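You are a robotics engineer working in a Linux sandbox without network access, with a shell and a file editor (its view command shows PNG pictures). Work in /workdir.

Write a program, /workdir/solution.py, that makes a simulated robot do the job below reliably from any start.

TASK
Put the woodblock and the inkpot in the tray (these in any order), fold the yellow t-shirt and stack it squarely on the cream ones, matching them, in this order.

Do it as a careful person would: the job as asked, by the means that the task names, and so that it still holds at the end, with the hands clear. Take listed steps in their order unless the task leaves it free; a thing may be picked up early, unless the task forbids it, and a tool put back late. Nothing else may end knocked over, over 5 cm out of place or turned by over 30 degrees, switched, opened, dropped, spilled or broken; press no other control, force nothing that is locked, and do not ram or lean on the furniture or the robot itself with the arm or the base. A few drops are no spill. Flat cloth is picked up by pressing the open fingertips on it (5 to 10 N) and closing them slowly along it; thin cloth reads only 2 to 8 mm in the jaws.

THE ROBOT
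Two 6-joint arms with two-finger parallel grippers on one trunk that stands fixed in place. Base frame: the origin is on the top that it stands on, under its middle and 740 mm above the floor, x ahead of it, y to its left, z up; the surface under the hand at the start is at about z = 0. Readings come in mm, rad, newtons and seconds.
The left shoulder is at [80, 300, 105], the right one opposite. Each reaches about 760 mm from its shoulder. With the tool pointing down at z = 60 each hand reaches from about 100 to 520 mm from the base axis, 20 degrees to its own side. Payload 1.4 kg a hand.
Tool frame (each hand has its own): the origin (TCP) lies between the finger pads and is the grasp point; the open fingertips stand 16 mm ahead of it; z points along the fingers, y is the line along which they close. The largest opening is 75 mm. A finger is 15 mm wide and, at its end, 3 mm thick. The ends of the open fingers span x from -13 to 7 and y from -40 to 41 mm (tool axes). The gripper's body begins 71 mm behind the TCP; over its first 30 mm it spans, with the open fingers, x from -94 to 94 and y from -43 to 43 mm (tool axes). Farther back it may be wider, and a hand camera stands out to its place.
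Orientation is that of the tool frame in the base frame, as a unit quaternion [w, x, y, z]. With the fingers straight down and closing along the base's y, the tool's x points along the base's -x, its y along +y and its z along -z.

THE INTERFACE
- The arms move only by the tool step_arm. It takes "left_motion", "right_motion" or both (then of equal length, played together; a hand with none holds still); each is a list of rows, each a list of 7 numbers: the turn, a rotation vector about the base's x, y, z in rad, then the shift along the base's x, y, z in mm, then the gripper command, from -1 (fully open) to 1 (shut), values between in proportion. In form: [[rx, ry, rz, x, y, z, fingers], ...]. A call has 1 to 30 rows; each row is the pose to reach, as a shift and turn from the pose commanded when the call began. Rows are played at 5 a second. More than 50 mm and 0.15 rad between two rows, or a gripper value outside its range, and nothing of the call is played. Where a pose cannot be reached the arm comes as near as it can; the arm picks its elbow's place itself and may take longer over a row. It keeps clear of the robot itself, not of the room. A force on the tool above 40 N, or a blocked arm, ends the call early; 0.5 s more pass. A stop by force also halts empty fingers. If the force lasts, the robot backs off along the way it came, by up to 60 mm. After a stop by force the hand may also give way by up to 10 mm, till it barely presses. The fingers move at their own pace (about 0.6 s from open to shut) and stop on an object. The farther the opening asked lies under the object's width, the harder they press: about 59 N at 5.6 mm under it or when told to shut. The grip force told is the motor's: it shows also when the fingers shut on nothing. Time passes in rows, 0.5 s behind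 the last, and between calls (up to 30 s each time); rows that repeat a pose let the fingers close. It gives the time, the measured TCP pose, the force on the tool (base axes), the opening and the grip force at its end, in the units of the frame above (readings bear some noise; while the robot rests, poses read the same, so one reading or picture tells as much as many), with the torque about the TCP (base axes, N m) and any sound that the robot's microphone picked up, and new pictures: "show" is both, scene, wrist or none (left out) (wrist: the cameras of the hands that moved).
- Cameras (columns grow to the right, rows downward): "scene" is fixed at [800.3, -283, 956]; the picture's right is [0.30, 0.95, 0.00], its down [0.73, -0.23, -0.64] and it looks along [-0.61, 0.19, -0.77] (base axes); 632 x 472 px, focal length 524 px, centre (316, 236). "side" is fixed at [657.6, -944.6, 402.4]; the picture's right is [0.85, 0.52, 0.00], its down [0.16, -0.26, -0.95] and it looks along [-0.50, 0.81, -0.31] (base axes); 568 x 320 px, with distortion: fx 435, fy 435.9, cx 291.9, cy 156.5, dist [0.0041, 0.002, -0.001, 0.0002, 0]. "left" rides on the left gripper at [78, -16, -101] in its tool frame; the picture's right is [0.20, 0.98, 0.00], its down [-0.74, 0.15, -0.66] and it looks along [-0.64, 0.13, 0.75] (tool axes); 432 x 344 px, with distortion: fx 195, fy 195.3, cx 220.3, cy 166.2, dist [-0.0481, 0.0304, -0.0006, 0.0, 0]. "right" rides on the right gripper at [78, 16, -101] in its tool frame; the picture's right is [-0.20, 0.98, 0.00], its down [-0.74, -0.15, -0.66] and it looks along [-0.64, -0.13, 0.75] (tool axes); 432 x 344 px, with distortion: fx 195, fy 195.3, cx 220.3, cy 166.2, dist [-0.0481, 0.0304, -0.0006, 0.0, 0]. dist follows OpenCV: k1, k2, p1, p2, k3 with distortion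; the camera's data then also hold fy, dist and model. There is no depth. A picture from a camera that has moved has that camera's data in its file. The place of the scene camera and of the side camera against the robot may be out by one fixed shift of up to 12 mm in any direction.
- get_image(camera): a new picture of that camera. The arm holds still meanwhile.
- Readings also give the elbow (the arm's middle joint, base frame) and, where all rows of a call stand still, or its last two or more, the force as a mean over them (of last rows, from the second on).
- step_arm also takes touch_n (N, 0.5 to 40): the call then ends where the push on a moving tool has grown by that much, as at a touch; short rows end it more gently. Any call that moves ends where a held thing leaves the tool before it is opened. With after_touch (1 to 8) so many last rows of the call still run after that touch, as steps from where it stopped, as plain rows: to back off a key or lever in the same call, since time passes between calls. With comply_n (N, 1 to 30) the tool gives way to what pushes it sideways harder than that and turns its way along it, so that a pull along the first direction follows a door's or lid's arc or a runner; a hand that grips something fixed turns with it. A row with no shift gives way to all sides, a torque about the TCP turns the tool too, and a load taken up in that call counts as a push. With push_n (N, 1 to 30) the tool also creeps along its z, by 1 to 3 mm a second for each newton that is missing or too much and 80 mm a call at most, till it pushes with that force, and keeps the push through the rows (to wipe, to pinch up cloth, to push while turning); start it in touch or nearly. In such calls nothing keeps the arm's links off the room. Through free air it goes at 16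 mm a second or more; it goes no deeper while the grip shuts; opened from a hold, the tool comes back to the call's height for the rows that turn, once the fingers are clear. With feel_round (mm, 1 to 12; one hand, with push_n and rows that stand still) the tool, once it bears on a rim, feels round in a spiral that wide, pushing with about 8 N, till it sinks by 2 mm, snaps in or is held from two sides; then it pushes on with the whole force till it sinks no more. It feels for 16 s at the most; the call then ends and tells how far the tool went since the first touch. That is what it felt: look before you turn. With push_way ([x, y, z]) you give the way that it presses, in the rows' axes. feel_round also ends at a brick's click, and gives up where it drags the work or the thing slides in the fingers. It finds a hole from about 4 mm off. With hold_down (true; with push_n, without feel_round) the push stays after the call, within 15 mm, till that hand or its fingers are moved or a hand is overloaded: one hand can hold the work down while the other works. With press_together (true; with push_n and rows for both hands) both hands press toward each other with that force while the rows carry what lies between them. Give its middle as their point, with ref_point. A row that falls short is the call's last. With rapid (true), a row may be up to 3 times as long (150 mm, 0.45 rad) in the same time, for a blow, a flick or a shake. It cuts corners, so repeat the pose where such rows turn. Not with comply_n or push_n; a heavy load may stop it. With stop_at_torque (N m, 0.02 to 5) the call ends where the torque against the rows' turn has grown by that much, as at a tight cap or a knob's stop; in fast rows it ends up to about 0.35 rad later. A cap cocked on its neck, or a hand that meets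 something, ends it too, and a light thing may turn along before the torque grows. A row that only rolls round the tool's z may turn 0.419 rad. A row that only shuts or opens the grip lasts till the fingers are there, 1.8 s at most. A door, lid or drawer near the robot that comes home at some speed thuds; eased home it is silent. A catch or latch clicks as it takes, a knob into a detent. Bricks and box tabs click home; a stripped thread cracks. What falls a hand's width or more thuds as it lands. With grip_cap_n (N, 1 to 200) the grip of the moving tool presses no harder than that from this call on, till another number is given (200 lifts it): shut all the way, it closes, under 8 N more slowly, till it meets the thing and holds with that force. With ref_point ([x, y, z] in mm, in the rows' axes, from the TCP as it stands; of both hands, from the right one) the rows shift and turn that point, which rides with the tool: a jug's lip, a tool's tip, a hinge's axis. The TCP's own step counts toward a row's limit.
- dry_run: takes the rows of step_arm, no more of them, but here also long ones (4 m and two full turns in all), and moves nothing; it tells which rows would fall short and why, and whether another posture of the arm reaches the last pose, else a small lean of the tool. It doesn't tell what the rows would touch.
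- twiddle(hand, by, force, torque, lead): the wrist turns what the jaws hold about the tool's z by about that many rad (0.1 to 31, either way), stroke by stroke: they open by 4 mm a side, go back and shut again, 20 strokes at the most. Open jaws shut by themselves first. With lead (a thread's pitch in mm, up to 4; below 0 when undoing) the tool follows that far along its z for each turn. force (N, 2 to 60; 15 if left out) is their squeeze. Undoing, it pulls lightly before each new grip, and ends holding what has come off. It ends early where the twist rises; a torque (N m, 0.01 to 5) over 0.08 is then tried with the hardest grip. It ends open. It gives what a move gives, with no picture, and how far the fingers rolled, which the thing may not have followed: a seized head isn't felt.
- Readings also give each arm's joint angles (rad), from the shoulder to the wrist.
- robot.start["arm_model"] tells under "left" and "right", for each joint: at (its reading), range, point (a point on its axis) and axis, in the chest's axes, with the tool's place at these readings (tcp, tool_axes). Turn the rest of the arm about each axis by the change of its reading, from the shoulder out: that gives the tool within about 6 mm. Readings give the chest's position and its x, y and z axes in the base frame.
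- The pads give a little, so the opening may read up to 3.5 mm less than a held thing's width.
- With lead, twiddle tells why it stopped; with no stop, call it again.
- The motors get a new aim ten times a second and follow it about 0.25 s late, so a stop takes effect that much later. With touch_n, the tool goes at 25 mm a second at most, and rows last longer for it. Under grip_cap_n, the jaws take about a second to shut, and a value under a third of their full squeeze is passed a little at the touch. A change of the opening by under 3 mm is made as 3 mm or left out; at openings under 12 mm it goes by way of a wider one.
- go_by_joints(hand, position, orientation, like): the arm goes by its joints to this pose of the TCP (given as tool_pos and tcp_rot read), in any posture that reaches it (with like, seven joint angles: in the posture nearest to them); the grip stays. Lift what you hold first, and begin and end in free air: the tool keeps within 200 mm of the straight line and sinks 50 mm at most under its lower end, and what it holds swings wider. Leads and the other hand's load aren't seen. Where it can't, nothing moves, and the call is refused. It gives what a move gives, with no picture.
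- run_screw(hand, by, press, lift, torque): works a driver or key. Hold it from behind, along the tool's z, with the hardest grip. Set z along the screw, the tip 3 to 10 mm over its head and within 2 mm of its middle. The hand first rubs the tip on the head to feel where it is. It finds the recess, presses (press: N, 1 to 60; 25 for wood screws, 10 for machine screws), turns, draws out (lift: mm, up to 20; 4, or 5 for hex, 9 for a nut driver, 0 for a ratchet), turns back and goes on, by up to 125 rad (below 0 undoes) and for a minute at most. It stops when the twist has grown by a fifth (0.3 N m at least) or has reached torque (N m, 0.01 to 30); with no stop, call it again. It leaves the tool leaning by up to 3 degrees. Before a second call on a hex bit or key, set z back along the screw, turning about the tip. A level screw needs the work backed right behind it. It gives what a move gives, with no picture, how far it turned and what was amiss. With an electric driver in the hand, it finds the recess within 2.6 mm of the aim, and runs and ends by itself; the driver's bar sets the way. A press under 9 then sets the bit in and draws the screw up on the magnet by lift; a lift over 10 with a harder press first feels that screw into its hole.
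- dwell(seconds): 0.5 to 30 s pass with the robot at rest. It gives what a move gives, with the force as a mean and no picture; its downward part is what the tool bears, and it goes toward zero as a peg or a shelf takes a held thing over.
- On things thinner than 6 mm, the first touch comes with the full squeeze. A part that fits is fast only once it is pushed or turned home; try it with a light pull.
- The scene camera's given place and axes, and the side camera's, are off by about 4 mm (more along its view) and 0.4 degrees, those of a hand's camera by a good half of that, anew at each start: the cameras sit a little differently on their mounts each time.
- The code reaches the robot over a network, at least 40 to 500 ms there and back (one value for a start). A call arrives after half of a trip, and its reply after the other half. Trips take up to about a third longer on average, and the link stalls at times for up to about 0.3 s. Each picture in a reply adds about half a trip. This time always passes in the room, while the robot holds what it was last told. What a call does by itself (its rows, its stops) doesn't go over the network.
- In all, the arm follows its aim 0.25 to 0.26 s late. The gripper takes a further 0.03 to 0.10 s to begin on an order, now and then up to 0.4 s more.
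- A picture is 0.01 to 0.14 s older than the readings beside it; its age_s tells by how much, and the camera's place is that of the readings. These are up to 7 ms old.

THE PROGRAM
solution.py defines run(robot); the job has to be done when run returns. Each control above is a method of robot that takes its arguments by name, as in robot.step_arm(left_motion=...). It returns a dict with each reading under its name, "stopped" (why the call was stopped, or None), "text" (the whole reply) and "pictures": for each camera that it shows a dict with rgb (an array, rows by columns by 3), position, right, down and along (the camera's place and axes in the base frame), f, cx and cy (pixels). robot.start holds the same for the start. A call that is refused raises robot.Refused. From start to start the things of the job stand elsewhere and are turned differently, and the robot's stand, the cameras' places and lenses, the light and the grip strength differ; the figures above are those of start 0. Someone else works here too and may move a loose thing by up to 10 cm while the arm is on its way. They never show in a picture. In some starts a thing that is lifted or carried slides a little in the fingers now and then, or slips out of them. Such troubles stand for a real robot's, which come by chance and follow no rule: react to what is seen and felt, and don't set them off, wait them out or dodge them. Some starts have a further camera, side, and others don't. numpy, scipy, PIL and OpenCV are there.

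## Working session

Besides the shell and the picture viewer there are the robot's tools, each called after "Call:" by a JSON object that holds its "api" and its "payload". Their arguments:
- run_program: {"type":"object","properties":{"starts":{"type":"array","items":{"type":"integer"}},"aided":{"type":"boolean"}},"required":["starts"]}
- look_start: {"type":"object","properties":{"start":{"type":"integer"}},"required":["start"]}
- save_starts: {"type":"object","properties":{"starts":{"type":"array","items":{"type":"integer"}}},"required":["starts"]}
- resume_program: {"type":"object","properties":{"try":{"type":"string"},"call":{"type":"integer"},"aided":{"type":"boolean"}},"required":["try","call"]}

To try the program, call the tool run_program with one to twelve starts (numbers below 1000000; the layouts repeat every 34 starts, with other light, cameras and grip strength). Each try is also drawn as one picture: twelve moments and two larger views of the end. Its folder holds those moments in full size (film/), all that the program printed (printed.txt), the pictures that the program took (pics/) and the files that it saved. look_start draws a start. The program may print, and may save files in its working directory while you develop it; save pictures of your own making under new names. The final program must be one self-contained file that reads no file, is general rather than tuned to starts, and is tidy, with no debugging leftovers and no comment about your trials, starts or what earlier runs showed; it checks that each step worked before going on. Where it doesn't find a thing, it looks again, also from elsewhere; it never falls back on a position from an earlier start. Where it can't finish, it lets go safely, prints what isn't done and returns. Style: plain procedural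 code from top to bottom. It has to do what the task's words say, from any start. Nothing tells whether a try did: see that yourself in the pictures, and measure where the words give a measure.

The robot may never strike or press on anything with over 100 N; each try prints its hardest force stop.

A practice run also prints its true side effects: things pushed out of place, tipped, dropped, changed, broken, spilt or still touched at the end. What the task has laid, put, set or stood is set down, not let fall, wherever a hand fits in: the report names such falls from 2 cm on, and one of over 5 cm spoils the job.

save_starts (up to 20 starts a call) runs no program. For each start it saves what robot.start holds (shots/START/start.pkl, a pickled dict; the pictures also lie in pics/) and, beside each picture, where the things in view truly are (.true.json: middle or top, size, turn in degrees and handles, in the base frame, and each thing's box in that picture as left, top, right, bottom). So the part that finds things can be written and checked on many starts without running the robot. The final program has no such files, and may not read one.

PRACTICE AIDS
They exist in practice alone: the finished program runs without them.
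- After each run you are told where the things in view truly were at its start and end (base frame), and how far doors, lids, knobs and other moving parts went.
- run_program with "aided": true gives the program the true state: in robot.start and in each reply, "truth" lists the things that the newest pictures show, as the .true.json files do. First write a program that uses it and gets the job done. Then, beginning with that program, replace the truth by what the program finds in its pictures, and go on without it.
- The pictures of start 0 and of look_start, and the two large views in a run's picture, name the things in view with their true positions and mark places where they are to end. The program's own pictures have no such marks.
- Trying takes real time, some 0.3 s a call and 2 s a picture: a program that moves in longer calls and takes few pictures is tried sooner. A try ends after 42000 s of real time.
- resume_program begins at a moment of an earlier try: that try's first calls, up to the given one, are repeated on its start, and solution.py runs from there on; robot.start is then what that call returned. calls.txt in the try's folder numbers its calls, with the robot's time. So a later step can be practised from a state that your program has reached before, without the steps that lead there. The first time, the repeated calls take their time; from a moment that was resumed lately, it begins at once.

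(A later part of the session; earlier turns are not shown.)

Call:
{"api": "run_program", "payload": {"starts": [1,8,10,29,5,11,19,23,24,44,42,63], "aided": true}}

```text
start 1: the program ran to its end; ended at 81 s after 35 calls; force stops 0; side effects: none; picture: runs/018_start1/film.png
truly, at the start (base frame, mm): woodblock middle [525.0, 487.0, 10.0], turned -99.0 degrees; tray top [247.0, 291.0, 10.0], turned 71.0 degrees; inkpot middle [369.0, 470.0, 20.0], turned -79.0 degrees; yellow t-shirt middle [354.0, -316.0, 32.0], its own corners (two of the hem, then the upper outer ends) [[433.0, -307.0, 1.0], [361.0, -319.0, 1.0], [300.0, -219.0, 1.0], [413.0, -390.0, 1.0]], the middle of its top edge [270.0, -297.0, 5.0], 20% lying open; address label middle [265.0, 915.0, 75.0], turned 90.0 degrees; purple block middle [400.0, 855.0, 12.0], turned -178.0 degrees; label feeder middle [239.0, 915.0, 38.0], turned 90.0 degrees; tray middle [247.0, 291.0, 17.0], turned 71.0 degrees; stock board middle [370.0, 249.0, 3.0], turned 71.0 degrees; folded cream t-shirt middle [431.0, 231.0, 37.0], turned 72.0 degrees; folded cream t-shirt middle [425.0, 232.0, 16.0], turned 71.0 degrees
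truly, at the end (base frame, mm): woodblock middle [273.0, 309.0, 20.0], turned 155.0 degrees; tray top [268.0, 272.0, 10.0], turned 69.0 degrees; inkpot middle [246.0, 237.0, 30.0], turned -129.0 degrees; yellow t-shirt middle [354.0, -316.0, 32.0], its own corners (two of the hem, then the upper outer ends) [[433.0, -307.0, 1.0], [361.0, -319.0, 1.0], [300.0, -219.0, 1.0], [413.0, -390.0, 1.0]], the middle of its top edge [270.0, -297.0, 5.0], 20% lying open; tray middle [268.0, 272.0, 17.0], turned 69.0 degrees; stock board middle [393.0, 228.0, 3.0], turned 68.0 degrees; folded cream t-shirt middle [454.0, 210.0, 37.0], turned 69.0 degrees; folded cream t-shirt middle [448.0, 208.0, 16.0], turned 67.0 degrees

start 8: the program ran to its end; ended at 87 s after 35 calls; force stops 0; side effects: none; picture: runs/018_start8/film.png
truly, at the start (base frame, mm): woodblock middle [487.0, 557.0, 10.0], turned -61.0 degrees; tray top [260.0, 307.0, 10.0], turned 90.0 degrees; inkpot middle [375.0, 519.0, 20.0], turned -121.0 degrees; yellow t-shirt middle [277.0, -207.0, 32.0], its own corners (two of the hem, then the upper outer ends) [[356.0, -217.0, 1.0], [283.0, -212.0, 1.0], [248.0, -100.0, 1.0], [316.0, -293.0, 1.0]], the middle of its top edge [200.0, -168.0, 5.0], 21% lying open; tray middle [260.0, 307.0, 17.0], turned 90.0 degrees; address label middle [265.0, 965.0, 75.0], turned 90.0 degrees; label feeder middle [239.0, 965.0, 38.0], turned 90.0 degrees; purple block middle [400.0, 905.0, 12.0], turned -178.0 degrees; stock board middle [389.0, 307.0, 3.0], turned 90.0 degrees; folded cream t-shirt middle [453.0, 308.0, 37.0], turned 90.0 degrees; folded cream t-shirt middle [446.0, 307.0, 16.0], turned 89.0 degrees
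truly, at the end (base frame, mm): woodblock middle [318.0, 374.0, 20.0], turned -112.0 degrees; tray top [309.0, 336.0, 10.0], turned 70.0 degrees; inkpot middle [296.0, 293.0, 30.0], turned -173.0 degrees; yellow t-shirt middle [277.0, -205.0, 31.0], its own corners (two of the hem, then the upper outer ends) [[356.0, -217.0, 1.0], [283.0, -211.0, 1.0], [252.0, -96.0, 1.0], [316.0, -293.0, 1.0]], the middle of its top edge [199.0, -168.0, 5.0], 21% lying open; tray middle [309.0, 336.0, 17.0], turned 70.0 degrees; stock board middle [426.0, 277.0, 3.0], turned 70.0 degrees; folded cream t-shirt middle [490.0, 266.0, 37.0], turned 71.0 degrees; folded cream t-shirt middle [484.0, 265.0, 16.0], turned 69.0 degrees

start 10: the program ran to its end; ended at 163 s after 77 calls; force stops 1, the hardest at 40 N; side effects: none; picture: runs/018_start10/film.png
truly, at the start (base frame, mm): woodblock middle [496.0, 589.0, 10.0], turned -72.0 degrees; tray top [230.0, 336.0, 10.0], turned 98.0 degrees; inkpot middle [377.0, 566.0, 20.0], turned -113.0 degrees; yellow t-shirt middle [346.0, -192.0, 32.0], its own corners (two of the hem, then the upper outer ends) [[423.0, -173.0, 1.0], [353.0, -194.0, 1.0], [279.0, -103.0, 1.0], [413.0, -258.0, 1.0]], the middle of its top edge [259.0, -185.0, 5.0], 20% lying open; tray middle [230.0, 336.0, 17.0], turned 98.0 degrees; label feeder middle [239.0, 965.0, 38.0], turned 90.0 degrees; address label middle [265.0, 965.0, 75.0], turned 90.0 degrees; stock board middle [358.0, 354.0, 3.0], turned 98.0 degrees; purple block middle [400.0, 905.0, 12.0], turned -178.0 degrees; folded cream t-shirt middle [421.0, 364.0, 37.0], turned 98.0 degrees; folded cream t-shirt middle [412.0, 356.0, 16.0], turned 97.0 degrees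; polishing bar middle [196.0, 675.0, -305.0], turned 84.0 degrees; slip strop middle [186.0, 585.0, -304.0], turned 94.0 degrees; slip stone middle [206.0, 735.0, -304.0], turned 95.0 degrees
truly, at the end (base frame, mm): woodblock middle [255.0, 367.0, 20.0], turned -99.0 degrees; tray top [258.0, 332.0, 10.0], turned 90.0 degrees; inkpot middle [250.0, 291.0, 30.0], turned -147.0 degrees; yellow t-shirt middle [339.0, -139.0, 21.0], its own corners (two of the hem, then the upper outer ends) [[409.0, -95.0, 1.0], [331.0, -84.0, 2.0], [261.0, -149.0, 1.0], [439.0, -214.0, 1.0]], the middle of its top edge [253.0, -202.0, 8.0], 28% lying open; tray middle [258.0, 332.0, 17.0], turned 90.0 degrees; stock board middle [383.0, 331.0, 3.0], turned 90.0 degrees; folded cream t-shirt middle [449.0, 331.0, 37.0], turned 91.0 degrees; folded cream t-shirt middle [441.0, 329.0, 16.0], turned 89.0 degrees
STOP stow.set_down stopped in row 12 (left hand): the held thing left the tool; the commanded pose is now the measured one []
STOP bring_near.push_board stopped in row 16 (left hand): the force on the tool passed its limit at 40 N (the readings are from after the stop); the commanded pose is now the measured one []
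STOP slide_board.push_board None ['right hand out of reach, approached as far as the arm can: row 5 (row 5: joint 4 at its end (1 is at the shoulder); shor']

start 29: the program ran to its end; ended at 114 s after 44 calls; force stops 2, the hardest at 40 N; side effects: shirt board is still touched; picture: runs/018_start29/film.png
truly, at the start (base frame, mm): woodblock middle [465.0, 569.0, 10.0], turned -88.0 degrees; tray top [270.0, 366.0, 10.0], turned 92.0 degrees; inkpot middle [375.0, 552.0, 20.0], turned -92.0 degrees; yellow t-shirt middle [346.0, -286.0, 32.0], its own corners (two of the hem, then the upper outer ends) [[422.0, -264.0, 1.0], [353.0, -288.0, 1.0], [277.0, -200.0, 1.0], [416.0, -349.0, 1.0]], the middle of its top edge [260.0, -282.0, 5.0], 21% lying open; tray middle [270.0, 366.0, 17.0], turned 92.0 degrees; stock board middle [400.0, 371.0, 3.0], turned 92.0 degrees; address label middle [265.0, 965.0, 75.0], turned 90.0 degrees; label feeder middle [239.0, 965.0, 38.0], turned 90.0 degrees; purple block middle [400.0, 905.0, 12.0], turned -178.0 degrees; folded cream t-shirt middle [463.0, 376.0, 37.0], turned 93.0 degrees; folded cream t-shirt middle [453.0, 372.0, 16.0], turned 92.0 degrees
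truly, at the end (base frame, mm): woodblock middle [269.0, 355.0, 20.0], turned 178.0 degrees; tray top [274.0, 325.0, 10.0], turned 87.0 degrees; inkpot middle [276.0, 282.0, 30.0], turned -133.0 degrees; yellow t-shirt middle [346.0, -286.0, 32.0], its own corners (two of the hem, then the upper outer ends) [[422.0, -264.0, 1.0], [353.0, -288.0, 1.0], [277.0, -200.0, 1.0], [416.0, -349.0, 1.0]], the middle of its top edge [260.0, -282.0, 5.0], 21% lying open; stock board middle [407.0, 345.0, 3.0], turned 86.0 degrees; tray middle [274.0, 325.0, 17.0], turned 87.0 degrees; folded cream t-shirt middle [463.0, 341.0, 16.0], turned 86.0 degrees; folded cream t-shirt middle [470.0, 339.0, 37.0], turned 87.0 degrees; fine gouge middle [221.0, 110.0, -300.0], turned -180.0 degrees; wooden tool case middle [166.0, 340.0, -292.0], turned 90.0 degrees; tool case board middle [146.0, 340.0, -312.0], turned 90.0 degrees; flat gouge middle [219.0, -5.0, -300.0], turned -180.0 degrees
STOP slide_board.push_board stopped in row 14 (right hand): the force on the tool passed its limit at 40 N (the readings are from after the stop); the commanded pose is now the measured one []
STOP slide_board.push_board stopped in row 14 (right hand): the force on the tool passed its limit at 40 N (the readings are from after the stop); the commanded pose is now the measured one []
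TROUBLE Refused('row 1 steps farther than a row can; nothing moved') [1152, 1185, 1052, 1038, 247, 1139, 67, 53]

start 5: the program ran to its end; ended at 173 s after 72 calls; force stops 0; side effects: shirt board was pushed out of place; picture: runs/018_start5/film.png
truly, at the start (base frame, mm): woodblock middle [424.0, 295.0, 10.0], turned -64.0 degrees; tray top [221.0, 92.0, 10.0], turned 91.0 degrees; inkpot middle [319.0, 304.0, 20.0], turned -113.0 degrees; yellow t-shirt middle [316.0, -449.0, 32.0], its own corners (two of the hem, then the upper outer ends) [[393.0, -428.0, 1.0], [323.0, -451.0, 1.0], [247.0, -362.0, 1.0], [385.0, -513.0, 1.0]], the middle of its top edge [230.0, -444.0, 5.0], 21% lying open; folded cream t-shirt middle [415.0, 97.0, 37.0], turned 91.0 degrees; folded cream t-shirt middle [406.0, 95.0, 16.0], turned 90.0 degrees; stock board middle [351.0, 94.0, 3.0], turned 91.0 degrees; tray middle [221.0, 92.0, 17.0], turned 91.0 degrees; purple block middle [350.0, 655.0, 12.0], turned -178.0 degrees
truly, at the end (base frame, mm): woodblock middle [214.0, 128.0, 20.0], turned 6.0 degrees; tray top [214.0, 86.0, 10.0], turned 96.0 degrees; inkpot middle [207.0, 47.0, 30.0], turned 126.0 degrees; yellow t-shirt middle [316.0, -449.0, 32.0], its own corners (two of the hem, then the upper outer ends) [[393.0, -428.0, 1.0], [323.0, -451.0, 1.0], [247.0, -362.0, 1.0], [385.0, -513.0, 1.0]], the middle of its top edge [230.0, -444.0, 5.0], 21% lying open; tray middle [214.0, 86.0, 17.0], turned 96.0 degrees; stock board middle [353.0, 32.0, 3.0], turned 93.0 degrees; folded cream t-shirt middle [417.0, 38.0, 37.0], turned 93.0 degrees; folded cream t-shirt middle [407.0, 34.0, 16.0], turned 92.0 degrees
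STOP stow.set_down stopped in row 7 (left hand): the held thing left the tool; the commanded pose is now the measured one []
STOP stow.set_down stopped in row 9 (left hand): the held thing left the tool; the commanded pose is now the measured one []
TROUBLE Trouble('the board does not slide to its place') [1152, 1181, 1069, 1056]

start 11: the program ran to its end; ended at 108 s after 50 calls; force stops 0; side effects: none; picture: runs/018_start11/film.png
truly, at the start (base frame, mm): woodblock middle [469.0, 356.0, 10.0], turned -86.0 degrees; tray top [221.0, 102.0, 10.0], turned 103.0 degrees; inkpot middle [405.0, 384.0, 20.0], turned -80.0 degrees; yellow t-shirt middle [277.0, -409.0, 32.0], its own corners (two of the hem, then the upper outer ends) [[356.0, -404.0, 1.0], [284.0, -413.0, 1.0], [227.0, -311.0, 1.0], [332.0, -486.0, 1.0]], the middle of its top edge [193.0, -387.0, 5.0], 21% lying open; folded cream t-shirt middle [409.0, 147.0, 37.0], turned 103.0 degrees; folded cream t-shirt middle [401.0, 139.0, 16.0], turned 102.0 degrees; stock board middle [348.0, 131.0, 3.0], turned 103.0 degrees; tray middle [221.0, 102.0, 17.0], turned 103.0 degrees; purple block middle [400.0, 705.0, 12.0], turned -178.0 degrees
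truly, at the end (base frame, mm): woodblock middle [219.0, 122.0, 20.0], turned -169.0 degrees; tray top [220.0, 91.0, 10.0], turned 98.0 degrees; inkpot middle [229.0, 42.0, 30.0], turned -82.0 degrees; yellow t-shirt middle [277.0, -409.0, 32.0], its own corners (two of the hem, then the upper outer ends) [[356.0, -404.0, 1.0], [284.0, -413.0, 1.0], [227.0, -311.0, 1.0], [332.0, -486.0, 1.0]], the middle of its top edge [193.0, -387.0, 5.0], 21% lying open; address label middle [265.0, 765.0, 75.0], turned 90.0 degrees; label feeder middle [239.0, 765.0, 38.0], turned 90.0 degrees; purple block middle [400.0, 705.0, 12.0], turned -178.0 degrees; tray middle [220.0, 91.0, 17.0], turned 98.0 degrees; stock board middle [348.0, 127.0, 3.0], turned 97.0 degrees; folded cream t-shirt middle [410.0, 133.0, 37.0], turned 98.0 degrees

start 19: the program ran to its end; ended at 83 s after 32 calls; force stops 0; side effects: none; picture: runs/018_start19/film.png
truly, at the start (base frame, mm): woodblock middle [524.0, 440.0, 10.0], turned -121.0 degrees; tray top [218.0, 206.0, 10.0], turned 85.0 degrees; inkpot middle [429.0, 446.0, 20.0], turned -101.0 degrees; yellow t-shirt middle [312.0, -372.0, 32.0], its own corners (two of the hem, then the upper outer ends) [[391.0, -367.0, 1.0], [319.0, -376.0, 1.0], [262.0, -274.0, 1.0], [368.0, -449.0, 1.0]], the middle of its top edge [228.0, -351.0, 5.0], 21% lying open; purple block middle [400.0, 805.0, 12.0], turned -178.0 degrees; address label middle [265.0, 865.0, 75.0], turned 90.0 degrees; label feeder middle [239.0, 865.0, 38.0], turned 90.0 degrees; tray middle [218.0, 206.0, 17.0], turned 85.0 degrees; stock board middle [347.0, 194.0, 3.0], turned 85.0 degrees; folded cream t-shirt middle [410.0, 190.0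, 37.0], turned 85.0 degrees; folded cream t-shirt middle [403.0, 194.0, 16.0], turned 84.0 degrees
truly, at the end (base frame, mm): woodblock middle [260.0, 260.0, 20.0], turned 175.0 degrees; tray top [255.0, 218.0, 10.0], turned 73.0 degrees; inkpot middle [252.0, 180.0, 30.0], turned -139.0 degrees; yellow t-shirt middle [312.0, -372.0, 32.0], its own corners (two of the hem, then the upper outer ends) [[391.0, -367.0, 1.0], [319.0, -376.0, 1.0], [262.0, -274.0, 1.0], [368.0, -449.0, 1.0]], the middle of its top edge [228.0, -351.0, 5.0], 21% lying open; tray middle [255.0, 218.0, 17.0], turned 73.0 degrees; stock board middle [375.0, 163.0, 3.0], turned 73.0 degrees; folded cream t-shirt middle [438.0, 152.0, 37.0], turned 74.0 degrees; folded cream t-shirt middle [432.0, 154.0, 16.0], turned 72.0 degrees

start 23: the program ran to its end; ended at 51 s after 23 calls; force stops 0; side effects: none; picture: runs/018_start23/film.png
truly, at the start (base frame, mm): woodblock middle [460.0, 314.0, 10.0], turned -82.0 degrees; tray top [241.0, 138.0, 10.0], turned 81.0 degrees; inkpot middle [365.0, 348.0, 20.0], turned -72.0 degrees; yellow t-shirt middle [273.0, -422.0, 32.0], its own corners (two of the hem, then the upper outer ends) [[352.0, -419.0, 1.0], [279.0, -426.0, 1.0], [225.0, -323.0, 1.0], [326.0, -500.0, 1.0]], the middle of its top edge [190.0, -398.0, 5.0], 20% lying open; folded cream t-shirt middle [433.0, 110.0, 37.0], turned 82.0 degrees; stock board middle [370.0, 117.0, 3.0], turned 81.0 degrees; folded cream t-shirt middle [426.0, 116.0, 16.0], turned 80.0 degrees; tray middle [241.0, 138.0, 17.0], turned 81.0 degrees; purple block middle [400.0, 705.0, 12.0], turned -178.0 degrees
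truly, at the end (base frame, mm): woodblock middle [479.0, 251.0, 10.0], turned -82.0 degrees; tray top [241.0, 138.0, 10.0], turned 81.0 degrees; inkpot middle [236.0, 103.0, 30.0], turned -91.0 degrees; yellow t-shirt middle [273.0, -422.0, 32.0], its own corners (two of the hem, then the upper outer ends) [[352.0, -419.0, 1.0], [279.0, -426.0, 1.0], [225.0, -323.0, 1.0], [326.0, -500.0, 1.0]], the middle of its top edge [190.0, -398.0, 5.0], 20% lying open; purple block middle [400.0, 705.0, 12.0], turned -178.0 degrees; address label middle [265.0, 765.0, 75.0], turned 90.0 degrees; label feeder middle [239.0, 765.0, 38.0], turned 90.0 degrees; tray middle [241.0, 138.0, 17.0], turned 81.0 degrees; folded cream t-shirt middle [433.0, 110.0, 37.0], turned 82.0 degrees; stock board middle [370.0, 117.0, 3.0], turned 81.0 degrees; folded cream t-shirt middle [426.0, 116.0, 16.0], turned 80.0 degrees
TROUBLE Trouble('the woodblock is nowhere to be seen') [1152, 1176, 757, 683]

start 24: the program ran to its end; ended at 99 s after 50 calls; force stops 4, the hardest at 40 N; side effects: none; picture: runs/018_start24/film.png
truly, at the start (base frame, mm): woodblock middle [450.0, 298.0, 10.0], turned -78.0 degrees; tray top [212.0, 78.0, 10.0], turned 96.0 degrees; inkpot middle [345.0, 315.0, 20.0], turned -99.0 degrees; yellow t-shirt middle [197.0, -521.0, 32.0], its own corners (two of the hem, then the upper outer ends) [[275.0, -529.0, 1.0], [203.0, -526.0, 1.0], [164.0, -415.0, 1.0], [238.0, -606.0, 1.0]], the middle of its top edge [118.0, -485.0, 5.0], 20% lying open; folded cream t-shirt middle [404.0, 100.0, 37.0], turned 97.0 degrees; folded cream t-shirt middle [395.0, 94.0, 16.0], turned 95.0 degrees; stock board middle [341.0, 92.0, 3.0],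 turned 96.0 degrees; tray middle [212.0, 78.0, 17.0], turned 96.0 degrees; purple block middle [350.0, 655.0, 12.0], turned -178.0 degrees
truly, at the end (base frame, mm): woodblock middle [220.0, 133.0, 20.0], turned -3.0 degrees; tray top [220.0, 97.0, 10.0], turned 86.0 degrees; inkpot middle [221.0, 55.0, 30.0], turned -103.0 degrees; yellow t-shirt middle [197.0, -521.0, 32.0], its own corners (two of the hem, then the upper outer ends) [[275.0, -529.0, 1.0], [203.0, -526.0, 1.0], [164.0, -415.0, 1.0], [238.0, -606.0, 1.0]], the middle of its top edge [118.0, -485.0, 5.0], 20% lying open; tray middle [220.0, 97.0, 17.0], turned 86.0 degrees; stock board middle [354.0, 100.0, 3.0], turned 85.0 degrees; folded cream t-shirt middle [416.0, 98.0, 37.0], turned 86.0 degrees; folded cream t-shirt middle [409.0, 100.0, 16.0], turned 85.0 degrees; purple block middle [350.0, 655.0, 12.0], turned -178.0 degrees; address label middle [215.0, 715.0, 75.0], turned 90.0 degrees; label feeder middle [189.0, 715.0, 38.0], turned 90.0 degrees
STOP bring_near.push_board stopped in row 12 (left hand): the force on the tool passed its limit at 40 N (the readings are from after the stop); the commanded pose is now the measured one []
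STOP bring_near.push_board stopped in row 8 (left hand): the force on the tool passed its limit at 40 N (the readings are from after the stop); the commanded pose is now the measured one []
STOP slide_board.push_board stopped in row 8 (right hand): the force on the tool passed its limit at 40 N (the readings are from after the stop); the commanded pose is now the measured one []
STOP slide_board.push_board stopped in row 8 (right hand): the force on the tool passed its limit at 40 N (the readings are from after the stop); the commanded pose is now the measured one []

start 44: the program ran to its end; ended at 216 s after 103 calls; force stops 0; side effects: none; picture: runs/018_start44/film.png
truly, at the start (base frame, mm): woodblock middle [496.0, 589.0, 10.0], turned -72.0 degrees; tray top [230.0, 336.0, 10.0], turned 98.0 degrees; inkpot middle [377.0, 566.0, 20.0], turned -113.0 degrees; yellow t-shirt middle [346.0, -192.0, 32.0], its own corners (two of the hem, then the upper outer ends) [[423.0, -173.0, 1.0], [353.0, -194.0, 1.0], [279.0, -103.0, 1.0], [413.0, -258.0, 1.0]], the middle of its top edge [259.0, -185.0, 5.0], 20% lying open; tray middle [230.0, 336.0, 17.0], turned 98.0 degrees; label feeder middle [239.0, 965.0, 38.0], turned 90.0 degrees; address label middle [265.0, 965.0, 75.0], turned 90.0 degrees; stock board middle [358.0, 354.0, 3.0], turned 98.0 degrees; purple block middle [400.0, 905.0, 12.0], turned -178.0 degrees; folded cream t-shirt middle [421.0, 364.0, 37.0], turned 98.0 degrees; folded cream t-shirt middle [412.0, 356.0, 16.0], turned 97.0 degrees
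truly, at the end (base frame, mm): woodblock middle [274.0, 426.0, 20.0], turned -16.0 degrees; tray top [270.0, 388.0, 10.0], turned 75.0 degrees; inkpot middle [252.0, 355.0, 30.0], turned -178.0 degrees; yellow t-shirt middle [316.0, 92.0, 15.0], its own corners (two of the hem, then the upper outer ends) [[353.0, 222.0, 2.0], [279.0, 144.0, 1.0], [253.0, -86.0, 10.0], [444.0, 86.0, 1.0]], the middle of its top edge [338.0, -70.0, 6.0], 42% lying open; tray middle [270.0, 388.0, 17.0], turned 75.0 degrees; stock board middle [389.0, 338.0, 3.0], turned 76.0 degrees; folded cream t-shirt middle [456.0, 336.0, 37.0], turned 72.0 degrees; folded cream t-shirt middle [448.0, 337.0, 16.0], turned 72.0 degrees
STOP stow.set_down stopped in row 7 (left hand): the held thing left the tool; the commanded pose is now the measured one []
STOP stow.set_down stopped in row 5 (left hand): the held thing left the tool; the commanded pose is now the measured one []
STOP stow.set_down stopped in row 7 (left hand): the held thing left the tool; the commanded pose is now the measured one []
STOP slide_board.push_board None ['left hand out of reach, approached as far as the arm can: row 11 (row 11: joint 4 at its end (1 is at the shoulder); sho']
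STOP slide_board.push_board None ['left hand out of reach, approached as far as the arm can: row 1 (row 1: joint 4 at its end (1 is at the shoulder); short']
STOP slide_board.push_board None ['left hand out of reach, approached as far as the arm can: row 1 (row 1: joint 4 at its end (1 is at the shoulder); short']
STOP slide_board.push_board None ['left hand out of reach, approached as far as the arm can: row 5 (row 5: joint 4 at its end (1 is at the shoulder); short']
STOP slide_board.push_board None ['left hand out of reach, approached as far as the arm can: row 1 (row 1: joint 4 at its end (1 is at the shoulder); short']
STOP slide_board.push_board None ['left hand out of reach, approached as far as the arm can: row 1 (row 1: joint 4 at its end (1 is at the shoulder); short']
STOP slide_board.push_board None ['left hand out of reach, approached as far as the arm can: row 1 (row 1: joint 4 at its end (1 is at the shoulder); short']
STOP slide_board.push_board None ['left hand out of reach, approached as far as the arm can: row 1 (row 1: joint 4 at its end (1 is at the shoulder); short']
STOP slide_board.push_board None ['left hand out of reach, approached as far as the arm can: row 5 (row 5: joint 4 at its end (1 is at the shoulder); short']

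start 42: the program ran to its end; ended at 171 s after 78 calls; force stops 0; side effects: shirt pile was pushed out of place; shirt board was pushed out of place; picture: runs/018_start42/film.png
truly, at the start (base frame, mm): woodblock middle [487.0, 557.0, 10.0], turned -61.0 degrees; tray top [260.0, 307.0, 10.0], turned 90.0 degrees; inkpot middle [375.0, 519.0, 20.0], turned -121.0 degrees; yellow t-shirt middle [277.0, -207.0, 32.0], its own corners (two of the hem, then the upper outer ends) [[356.0, -217.0, 1.0], [283.0, -212.0, 1.0], [248.0, -100.0, 1.0], [316.0, -293.0, 1.0]], the middle of its top edge [200.0, -168.0, 5.0], 21% lying open; tray middle [260.0, 307.0, 17.0], turned 90.0 degrees; address label middle [265.0, 965.0, 75.0], turned 90.0 degrees; label feeder middle [239.0, 965.0, 38.0], turned 90.0 degrees; purple block middle [400.0, 905.0, 12.0], turned -178.0 degrees; stock board middle [389.0, 307.0, 3.0], turned 90.0 degrees; folded cream t-shirt middle [453.0, 308.0, 37.0], turned 90.0 degrees; folded cream t-shirt middle [446.0, 307.0, 16.0], turned 89.0 degrees
truly, at the end (base frame, mm): woodblock middle [213.0, 97.0, 20.0], turned -96.0 degrees; tray top [211.0, 50.0, 10.0], turned 80.0 degrees; inkpot middle [209.0, 16.0, 30.0], turned -164.0 degrees; yellow t-shirt middle [291.0, -118.0, 21.0], its own corners (two of the hem, then the upper outer ends) [[357.0, -216.0, 3.0], [288.0, -142.0, 1.0], [284.0, 82.0, 7.0], [295.0, -287.0, 1.0]], the middle of its top edge [197.0, -85.0, 8.0], 32% lying open; tray middle [211.0, 50.0, 17.0], turned 80.0 degrees; folded cream t-shirt middle [485.0, 95.0, 36.0], turned 9.0 degrees; folded cream t-shirt middle [474.0, 101.0, 13.0], turned 10.0 degrees; stock board middle [333.0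, -8.0, 3.0], turned 80.0 degrees
TROUBLE Trouble('the board does not slide to its place') [1152, 1185, 1056]

start 63: the program ran to its end; ended at 133 s after 59 calls; force stops 0; side effects: none; picture: runs/018_start63/film.png
truly, at the start (base frame, mm): woodblock middle [465.0, 569.0, 10.0], turned -88.0 degrees; tray top [270.0, 366.0, 10.0], turned 92.0 degrees; inkpot middle [375.0, 552.0, 20.0], turned -92.0 degrees; yellow t-shirt middle [346.0, -286.0, 32.0], its own corners (two of the hem, then the upper outer ends) [[422.0, -264.0, 1.0], [353.0, -288.0, 1.0], [277.0, -200.0, 1.0], [416.0, -349.0, 1.0]], the middle of its top edge [260.0, -282.0, 5.0], 21% lying open; tray middle [270.0, 366.0, 17.0], turned 92.0 degrees; stock board middle [400.0, 371.0, 3.0], turned 92.0 degrees; address label middle [265.0, 965.0, 75.0], turned 90.0 degrees; label feeder middle [239.0, 965.0, 38.0], turned 90.0 degrees; purple block middle [400.0, 905.0, 12.0], turned -178.0 degrees; folded cream t-shirt middle [463.0, 376.0, 37.0], turned 93.0 degrees; folded cream t-shirt middle [453.0, 372.0, 16.0], turned 92.0 degrees
truly, at the end (base frame, mm): woodblock middle [267.0, 386.0, 20.0], turned -176.0 degrees; tray top [273.0, 354.0, 10.0], turned 94.0 degrees; inkpot middle [277.0, 309.0, 30.0], turned -127.0 degrees; yellow t-shirt middle [346.0, -286.0, 32.0], its own corners (two of the hem, then the upper outer ends) [[422.0, -264.0, 1.0], [353.0, -288.0, 1.0], [277.0, -200.0, 1.0], [416.0, -349.0, 1.0]], the middle of its top edge [260.0, -282.0, 5.0], 21% lying open; tray middle [273.0, 354.0, 17.0], turned 94.0 degrees; stock board middle [404.0, 395.0, 3.0], turned 92.0 degrees; folded cream t-shirt middle [468.0, 394.0, 37.0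], turned 93.0 degrees; folded cream t-shirt middle [458.0, 391.0, 16.0], turned 92.0 degrees
```

```bash
cd /workdir; python dev/t27.py 18 1 8 29 63 5 11 19 24 2>&1 | cut -c1-220
```

```text
== 1
    0 start tray on board [-130.   -0.] 0 board [370. 249. -19.]
    20 bring_near.push_board tray on board [-130.   12.] -1 board [320.  90. -17.]
20 l 75 [71. -5.  0.] [71. -7. -2.] start [-44. 161.] 7 cmd [ -65. -212.] far [-37. 108.] end [-31. 125.] 2 moved [ -50. -159.    2.] -> [320.  90. -17.] 
      seen lack [  2. -15.] 1 shift [0. 0. 0.]
28 l 75 [72. -5. -0.] [72. -6. -1.] start [-42. 171.] 10 cmd [ -34. -115.] far [-40. 104.] end [-37. 127.] 2 moved [-16. -51.   0.] -> [304.  39. -17.] 
      seen lack [  2. -12.] 1 shift [-3. -8.  0.]
    33 slide_board.push_board tray on board [-134.   -5.] 1 board [394. 227. -22.]
33 l 75 [-109.   -0.    0.] [-109.    1.    4.] start [ -43. -142.] 15 cmd [ 80. 246.] far [-62. -95.] end [ -41. -123.] 4 moved [ 90. 188.  -5.] -> [394. 227. -22.] 
      seen lack [-26.  15.] -3 shift [-3. -8.  0.]
== 8
    0 start tray on board [-129.   -0.] 0 board [389. 307.   0.]
    20 bring_near.push_board tray on board [-129.   14.] 0 board [369. 191.  -6.]
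20 l 75 [85. -5. -0.] [85. -6. -2.] start [ -3. 148.] 7 cmd [ -29. -166.] far [-22.  96.] end [-10. 121.] 3 moved [ -20. -116.   -6.] -> [369. 191.  -6.] 
      seen lack [ -0. -15.] -6 shift [0. 0. 0.]
    28 bring_near.push_board tray on board [-130.   21.] 0 board [334.  17.  -7.]
28 l 75 [84. -5.  0.] [84. -8. -1.] start [-27. 174.] 3 cmd [ -42. -238.] far [-29. 109.] end [-23. 124.] 4 moved [ -35. -174.   -1.] -> [334.  17.  -7.] 
      seen lack [  2. -22.] -1 shift [-7. 12.  0.]
    33 slide_board.push_board tray on board [-130.   15.] 0 board [426. 277. -20.]
33 l 75 [-96.   5.  -0.] [-97.   5.   4.] start [ -49. -127.] 7 cmd [ 63. 315.] far [-65. -94.] end [ -44. -113.] 3 moved [ 92. 260. -13.] -> [426. 277. -20.] 
      seen lack [-43. -12.] -18 shift [-7. 12.  0.]
== 29
    0 start tray on board [-130.   -0.] 0 board [400. 371.   2.]
20 l 75 [86. -5. -0.] [86. -8. -1.] start [  9. 162.] 13 cmd [ -51. -310.] far [-27. 112.] end [-21. 126.] -0 moved [ -30. -262.   -7.] -> [370. 109.  -5.] 
      seen lack [-12.  -2.] -6 shift [0. 0. 0.]
28 l 75 [ 85. -10.  -0.] [ 83. -13.  -2.] start [-21. 154.] 7 cmd [ -28. -161.] far [-34. 111.] end [-27. 128.] 2 moved [ -13. -120.   -1.] -> [357. -11.  -6.] 
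      seen lack [-7. 10.] -2 shift [-13. -13.   0.]
33 r 0 [-6. -0. 30.] [-7.  1. 28.] start [ -16. -154.] 5 cmd [ 18. 164.] far [-14. -29.] end [ -11. -111.] 1 moved [ 3. 41.  1.] -> [360.  30.  -5.] STOP
    34 slide_board.push_board tray on board [-130.   -7.] 0 board [361.  39.  -5.]
      seen lack [  8. 331.] -7 shift [-13. -13.   0.]
    38 slide_board.push_board tray on board [-130.  -16.] 1 board [365.  78.  -5.]
38 r 0 [-5.  0. 30.] [-6.  1. 29.] start [ -21. -164.] 5 cmd [ 17. 153.] far [-18. -49.] end [ -13. -119.] 4 moved [ 4. 39.  0.] -> [365.  78.  -5.] STOP
      seen lack [ 13. 301.] -6 shift [-13. -13.   0.]
    43 slide_board.push_board tray on board [-131.  -27.] 1 board [407. 334.  -4.]
43 l 75 [-91.   4.  -1.] [-93.  13.   4.] start [ -41. -169.] 11 cmd [ 42. 346.] far [-50. -78.] end [ -33. -115.] 5 moved [ 42. 256.   1.] -> [407. 334.  -4.] 
== 63
    0 start tray on board [-130.   -0.] 0 board [400. 371.   2.]
    23 bring_near.push_board tray on board [-130.    4.] 0 board [370.  91.  -5.]
23 l 75 [86. -5. -0.] [85. -8. -1.] start [  1. 152.] 10 cmd [ -51. -317.] far [-35. 112.] end [-28. 129.] 0 moved [ -30. -280.   -7.] -> [370.  91.  -5.] 
      seen lack [-14.   6.] -8 shift [0. 0. 0.]
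32 l 75 [84. -5. -0.] [83. -8. -1.] start [-12. 161.] 6 cmd [ -27. -155.] far [-27. 106.] end [-19. 121.] 3 moved [ -11. -103.   -2.] -> [359. -12.  -7.] 
      seen lack [-7. -0.] -1 shift [3. 3. 0.]
    37 slide_board.push_board tray on board [-130.   -8.] 0 board [360. 104.  -1.]
37 r 0 [-7. -0. 29.] [-7.  1. 32.] start [   2. -150.] 5 cmd [ 17. 167.] far [  1. -98.] end [   4. -117.] 2 moved [  1. 116.   6.] -> [360. 104.  -1.] 
      seen lack [ 35. 272.] -3 shift [3. 3. 0.]
    42 slide_board.push_board tray on board [-132.  -35.] 1 board [417. 354.  -5.]
42 l 75 [-93.  -1.  -1.] [-93.   1.   4.] start [ -47. -161.] 7 cmd [ 48. 323.] far [-50. -92.] end [ -35. -122.] 3 moved [ 57. 250.  -4.] -> [417. 354.  -5.] 
      seen lack [-15.  45.] -6 shift [3. 3. 0.]
47 l 75 [-85.  -5.   0.] [-86.  -5.   2.] start [  22. -189.] 9 cmd [-24. 101.] far [ -9. -99.] end [   6. -124.] 1 moved [-4.  9.  2.] -> [413. 363.  -3.] 
      seen lack [-9. 37.] -3 shift [3. 3. 0.]
52 l 75 [-85.  -5.   1.] [-85.  -5.   2.] start [  18. -189.] 9 cmd [-27. 108.] far [-14. -96.] end [  -0. -122.] 1 moved [-7. 14.  4.] -> [406. 377.   1.] 
      seen lack [-4. 28.] 0 shift [3. 3. 0.]
57 l 75 [-85.  -5.   0.] [-85.  -5.   2.] start [  -4. -191.] 6 cmd [-20. 111.] far [-22. -98.] end [ -12. -121.] 1 moved [-2. 18.  1.] -> [404. 395.   2.] 
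      seen lack [-2.  9.] 2 shift [3. 3. 0.]
== 5
    0 start tray on board [-130.    0.] 0 board [351.  94.   1.]
    18 stow.pick_up tray on board [-138.   -7.] -1 board [351.  94.   1.]
    19 stow.set_down tray on board [-136.   56.] 3 board [351.  94.   1.]
35 l 75 [90. -5.  0.] [90. -6. -0.] start [-18. 224.] 4 cmd [ -24. -137.] far [-41. 107.] end [-34. 131.] -2 moved [  1. -18.   2.] -> [352.  76.   3.] 
      seen lack [-20. -62.] 2 shift [0. 0. 0.]
40 l 75 [91. -5.  0.] [91. -6. -0.] start [-12. 226.] 6 cmd [ -20. -120.] far [-39. 109.] end [-30. 133.] -2 moved [ 0. -1.  0.] -> [352.  75.   3.] 
      seen lack [-20. -62.] 2 shift [0. 0. 0.]
45 l 75 [90. -5. -0.] [90. -6. -0.] start [ -8. 227.] 5 cmd [ -27. -135.] far [-41. 109.] end [-32. 132.] -2 moved [  1. -15.   1.] -> [353.  60.   4.] 
      seen lack [-19. -46.] 3 shift [0. 0. 0.]
50 l 75 [91. -5. -0.] [91. -6. -0.] start [-10. 225.] 5 cmd [ -17. -102.] far [-34. 125.] end [-26. 148.] -2 moved [0. 0. 0.] -> [353.  60.   4.] 
      seen lack [-19. -46.] 3 shift [0. 0. 0.]
55 l 75 [91. -5. -0.] [91. -5. -1.] start [-10. 226.] 5 cmd [ -20. -117.] far [-38. 110.] end [-27. 139.] -1 moved [0. 0. 0.] -> [353.  60.   4.] 
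      seen lack [-19. -46.] 3 shift [0. 0. 0.]
    60 bring_near.push_board tray on board [-136.   61.] 2 board [352.  54.   4.]
60 l 75 [90. -5. -0.] [90. -5.  0.] start [ -9. 226.] 7 cmd [ -23. -134.] far [-40. 100.] end [-35. 129.] -1 moved [-1. -6.  0.] -> [352.  54.   4.] 
      seen lack [-18. -43.] 3 shift [0. 0. 0.]
65 l 75 [ 89. -10.   0.] [ 89. -11.  -0.] start [ -8. 227.] 6 cmd [ -26. -144.] far [-45. 107.] end [-39. 131.] -1 moved [  1. -22.  -1.] -> [353.  32.   3.] 
      seen lack [-17. -23.] 2 shift [0. 0. 0.]
70 l 75 [93. -5.  0.] [93. -5. -0.] start [ -8. 230.] 4 cmd [-16. -79.] far [-28. 152.] end [-19. 179.] -2 moved [0. 0. 0.] -> [353.  32.   3.] 
      seen lack [-18. -23.] 2 shift [0. 0. 0.]
== 11
    0 start tray on board [-130.    0.] 0 board [348. 131.  13.]
    22 bring_near.push_board tray on board [-128.   13.] 1 board [351.   5.   6.]
22 l 0 [ 13.  -0. -30.] [ 13.   0. -30.] start [ 16. 135.] 5 cmd [  10. -167.] far [ 2. 95.] end [  6. 121.] 7 moved [   3. -126.   -7.] -> [351.   5.   6.] 
      seen lack [ 1. -8.] -6 shift [0. 0. 0.]
    30 slide_board.push_board tray on board [-131.  -10.] 1 board [352.  90.   5.]
30 r 0 [ 7.  0. 30.] [ 7.  1. 31.] start [ -41. -150.] 8 cmd [ -9. 159.] far [-42. -76.] end [ -39. -101.] 8 moved [ 1. 85. -1.] -> [352.  90.   5.] 
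    31 slide_board.push_board tray on board [-132.  -14.] 1 board [352.  99.   5.]
      seen lack [ 1. 41.] -7 shift [-12.   8.   0.]
35 r 0 [ 6. -0. 30.] [ 6.  0. 32.] start [ -17. -181.] 7 cmd [-8. 96.] far [-16. -85.] end [ -14. -104.] 8 moved [0. 0. 0.] -> [352.  99.   5.] 
      seen lack [ 2. 37.] -6 shift [-12.   8.   0.]
    41 slide_board.push_board tray on board [-132.  -18.] 1 board [351. 107.   5.]
41 r 0 [ 7.  0. 30.] [ 7.  1. 31.] start [ -16. -178.] 8 cmd [ -9. 105.] far [-16. -78.] end [  -8. -100.] 8 moved [0. 5. 0.] -> [351. 107.   5.] 
      seen lack [ 2. 29.] -6 shift [-12.   8.   0.]
47 l 74 [-80.   5.  -0.] [-81.  11.   2.] start [ -50. -182.] 5 cmd [ -5. 112.] far [-45. -77.] end [ -38. -124.] 3 moved [-1.  7.  1.] -> [349. 122.   7.] 
      seen lack [ 2. 19.] -5 shift [-12.   8.   0.]
== 19
    0 start tray on board [-130.    1.] 0 board [347. 194.  -5.]
    22 bring_near.push_board tray on board [-131.   20.] -1 board [327.  24.  -4.]
22 l 75 [85. -5.  0.] [86. -7. -2.] start [-14. 150.] 6 cmd [ -37. -213.] far [-26. 106.] end [-15. 125.] 3 moved [ -20. -170.    1.] -> [327.  24.  -4.] 
      seen lack [ -8. -11.] 0 shift [0. 0. 0.]
30 l 75 [-94.   5.   0.] [-95.   8.   3.] start [ -48. -125.] 7 cmd [ 24. 202.] far [-61. -78.] end [ -44. -112.] 4 moved [ 48. 139. -12.] -> [375. 163. -16.] 
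      seen lack [-34.  -4.] -13 shift [-11.  17.   0.]
== 24
    0 start tray on board [-130.   -0.] 0 board [341.  92.   6.]
    20 bring_near.push_board tray on board [-130.    7.] 0 board [340.  48.   3.]
20 l 0 [  6.  -0. -30.] [  6.   3. -28.] start [ 15. 142.] 6 cmd [ -10. -115.] far [-6. 72.] end [ 14. 123.] 2 moved [ -1. -44.  -3.] -> [340.  48.   3.] STOP
      seen lack [ -6. -32.] -3 shift [0. 0. 0.]
25 l 0 [  3.  -0. -29.] [  3.   2. -28.] start [-22. 156.] 6 cmd [-12. -86.] far [-38.  70.] end [-21. 131.] 1 moved [0. 0. 0.] -> [340.  48.   3.] STOP
      seen lack [ -6. -32.] -3 shift [0. 0. 0.]
    30 bring_near.push_board tray on board [-128.   12.] 0 board [337.   2.   4.]
30 l 0 [  3.  -0. -29.] [  3.   0. -31.] start [-11. 157.] 1 cmd [ -14. -103.] far [-24. 101.] end [-16. 125.] -0 moved [ -3. -46.   1.] -> [337.   2.   4.] 
      seen lack [-1. 10.] -2 shift [0. 0. 0.]
38 r 0 [ 4.  0. 30.] [ 3. -1. 27.] start [ -74. -143.] 7 cmd [  9. 127.] far [-56. -17.] end [ -70. -128.] 4 moved [0. 0. 0.] -> [337.   2.   4.] STOP
      seen lack [10. 73.] -2 shift [-2.  7.  0.]
43 r 7 [ 4.  0. 30.] [ 3.  0. 26.] start [ -74. -140.] 4 cmd [  8. 139.] far [-56.  -2.] end [ -69. -119.] 6 moved [0. 0. 0.] -> [337.   2.   4.] STOP
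      seen lack [10. 72.] -2 shift [-2.  7.  0.]
    48 slide_board.push_board tray on board [-133.  -15.] 1 board [354. 100.  -5.]
48 r 0 [ 4.  0. 30.] [ 4.  0. 30.] start [ -72. -143.] 3 cmd [  9. 157.] far [-62. -94.] end [ -60. -119.] 6 moved [17. 98. -9.] -> [354. 100.  -5.] 
      seen lack [-8. -3.] -10 shift [-2.  7.  0.]
```

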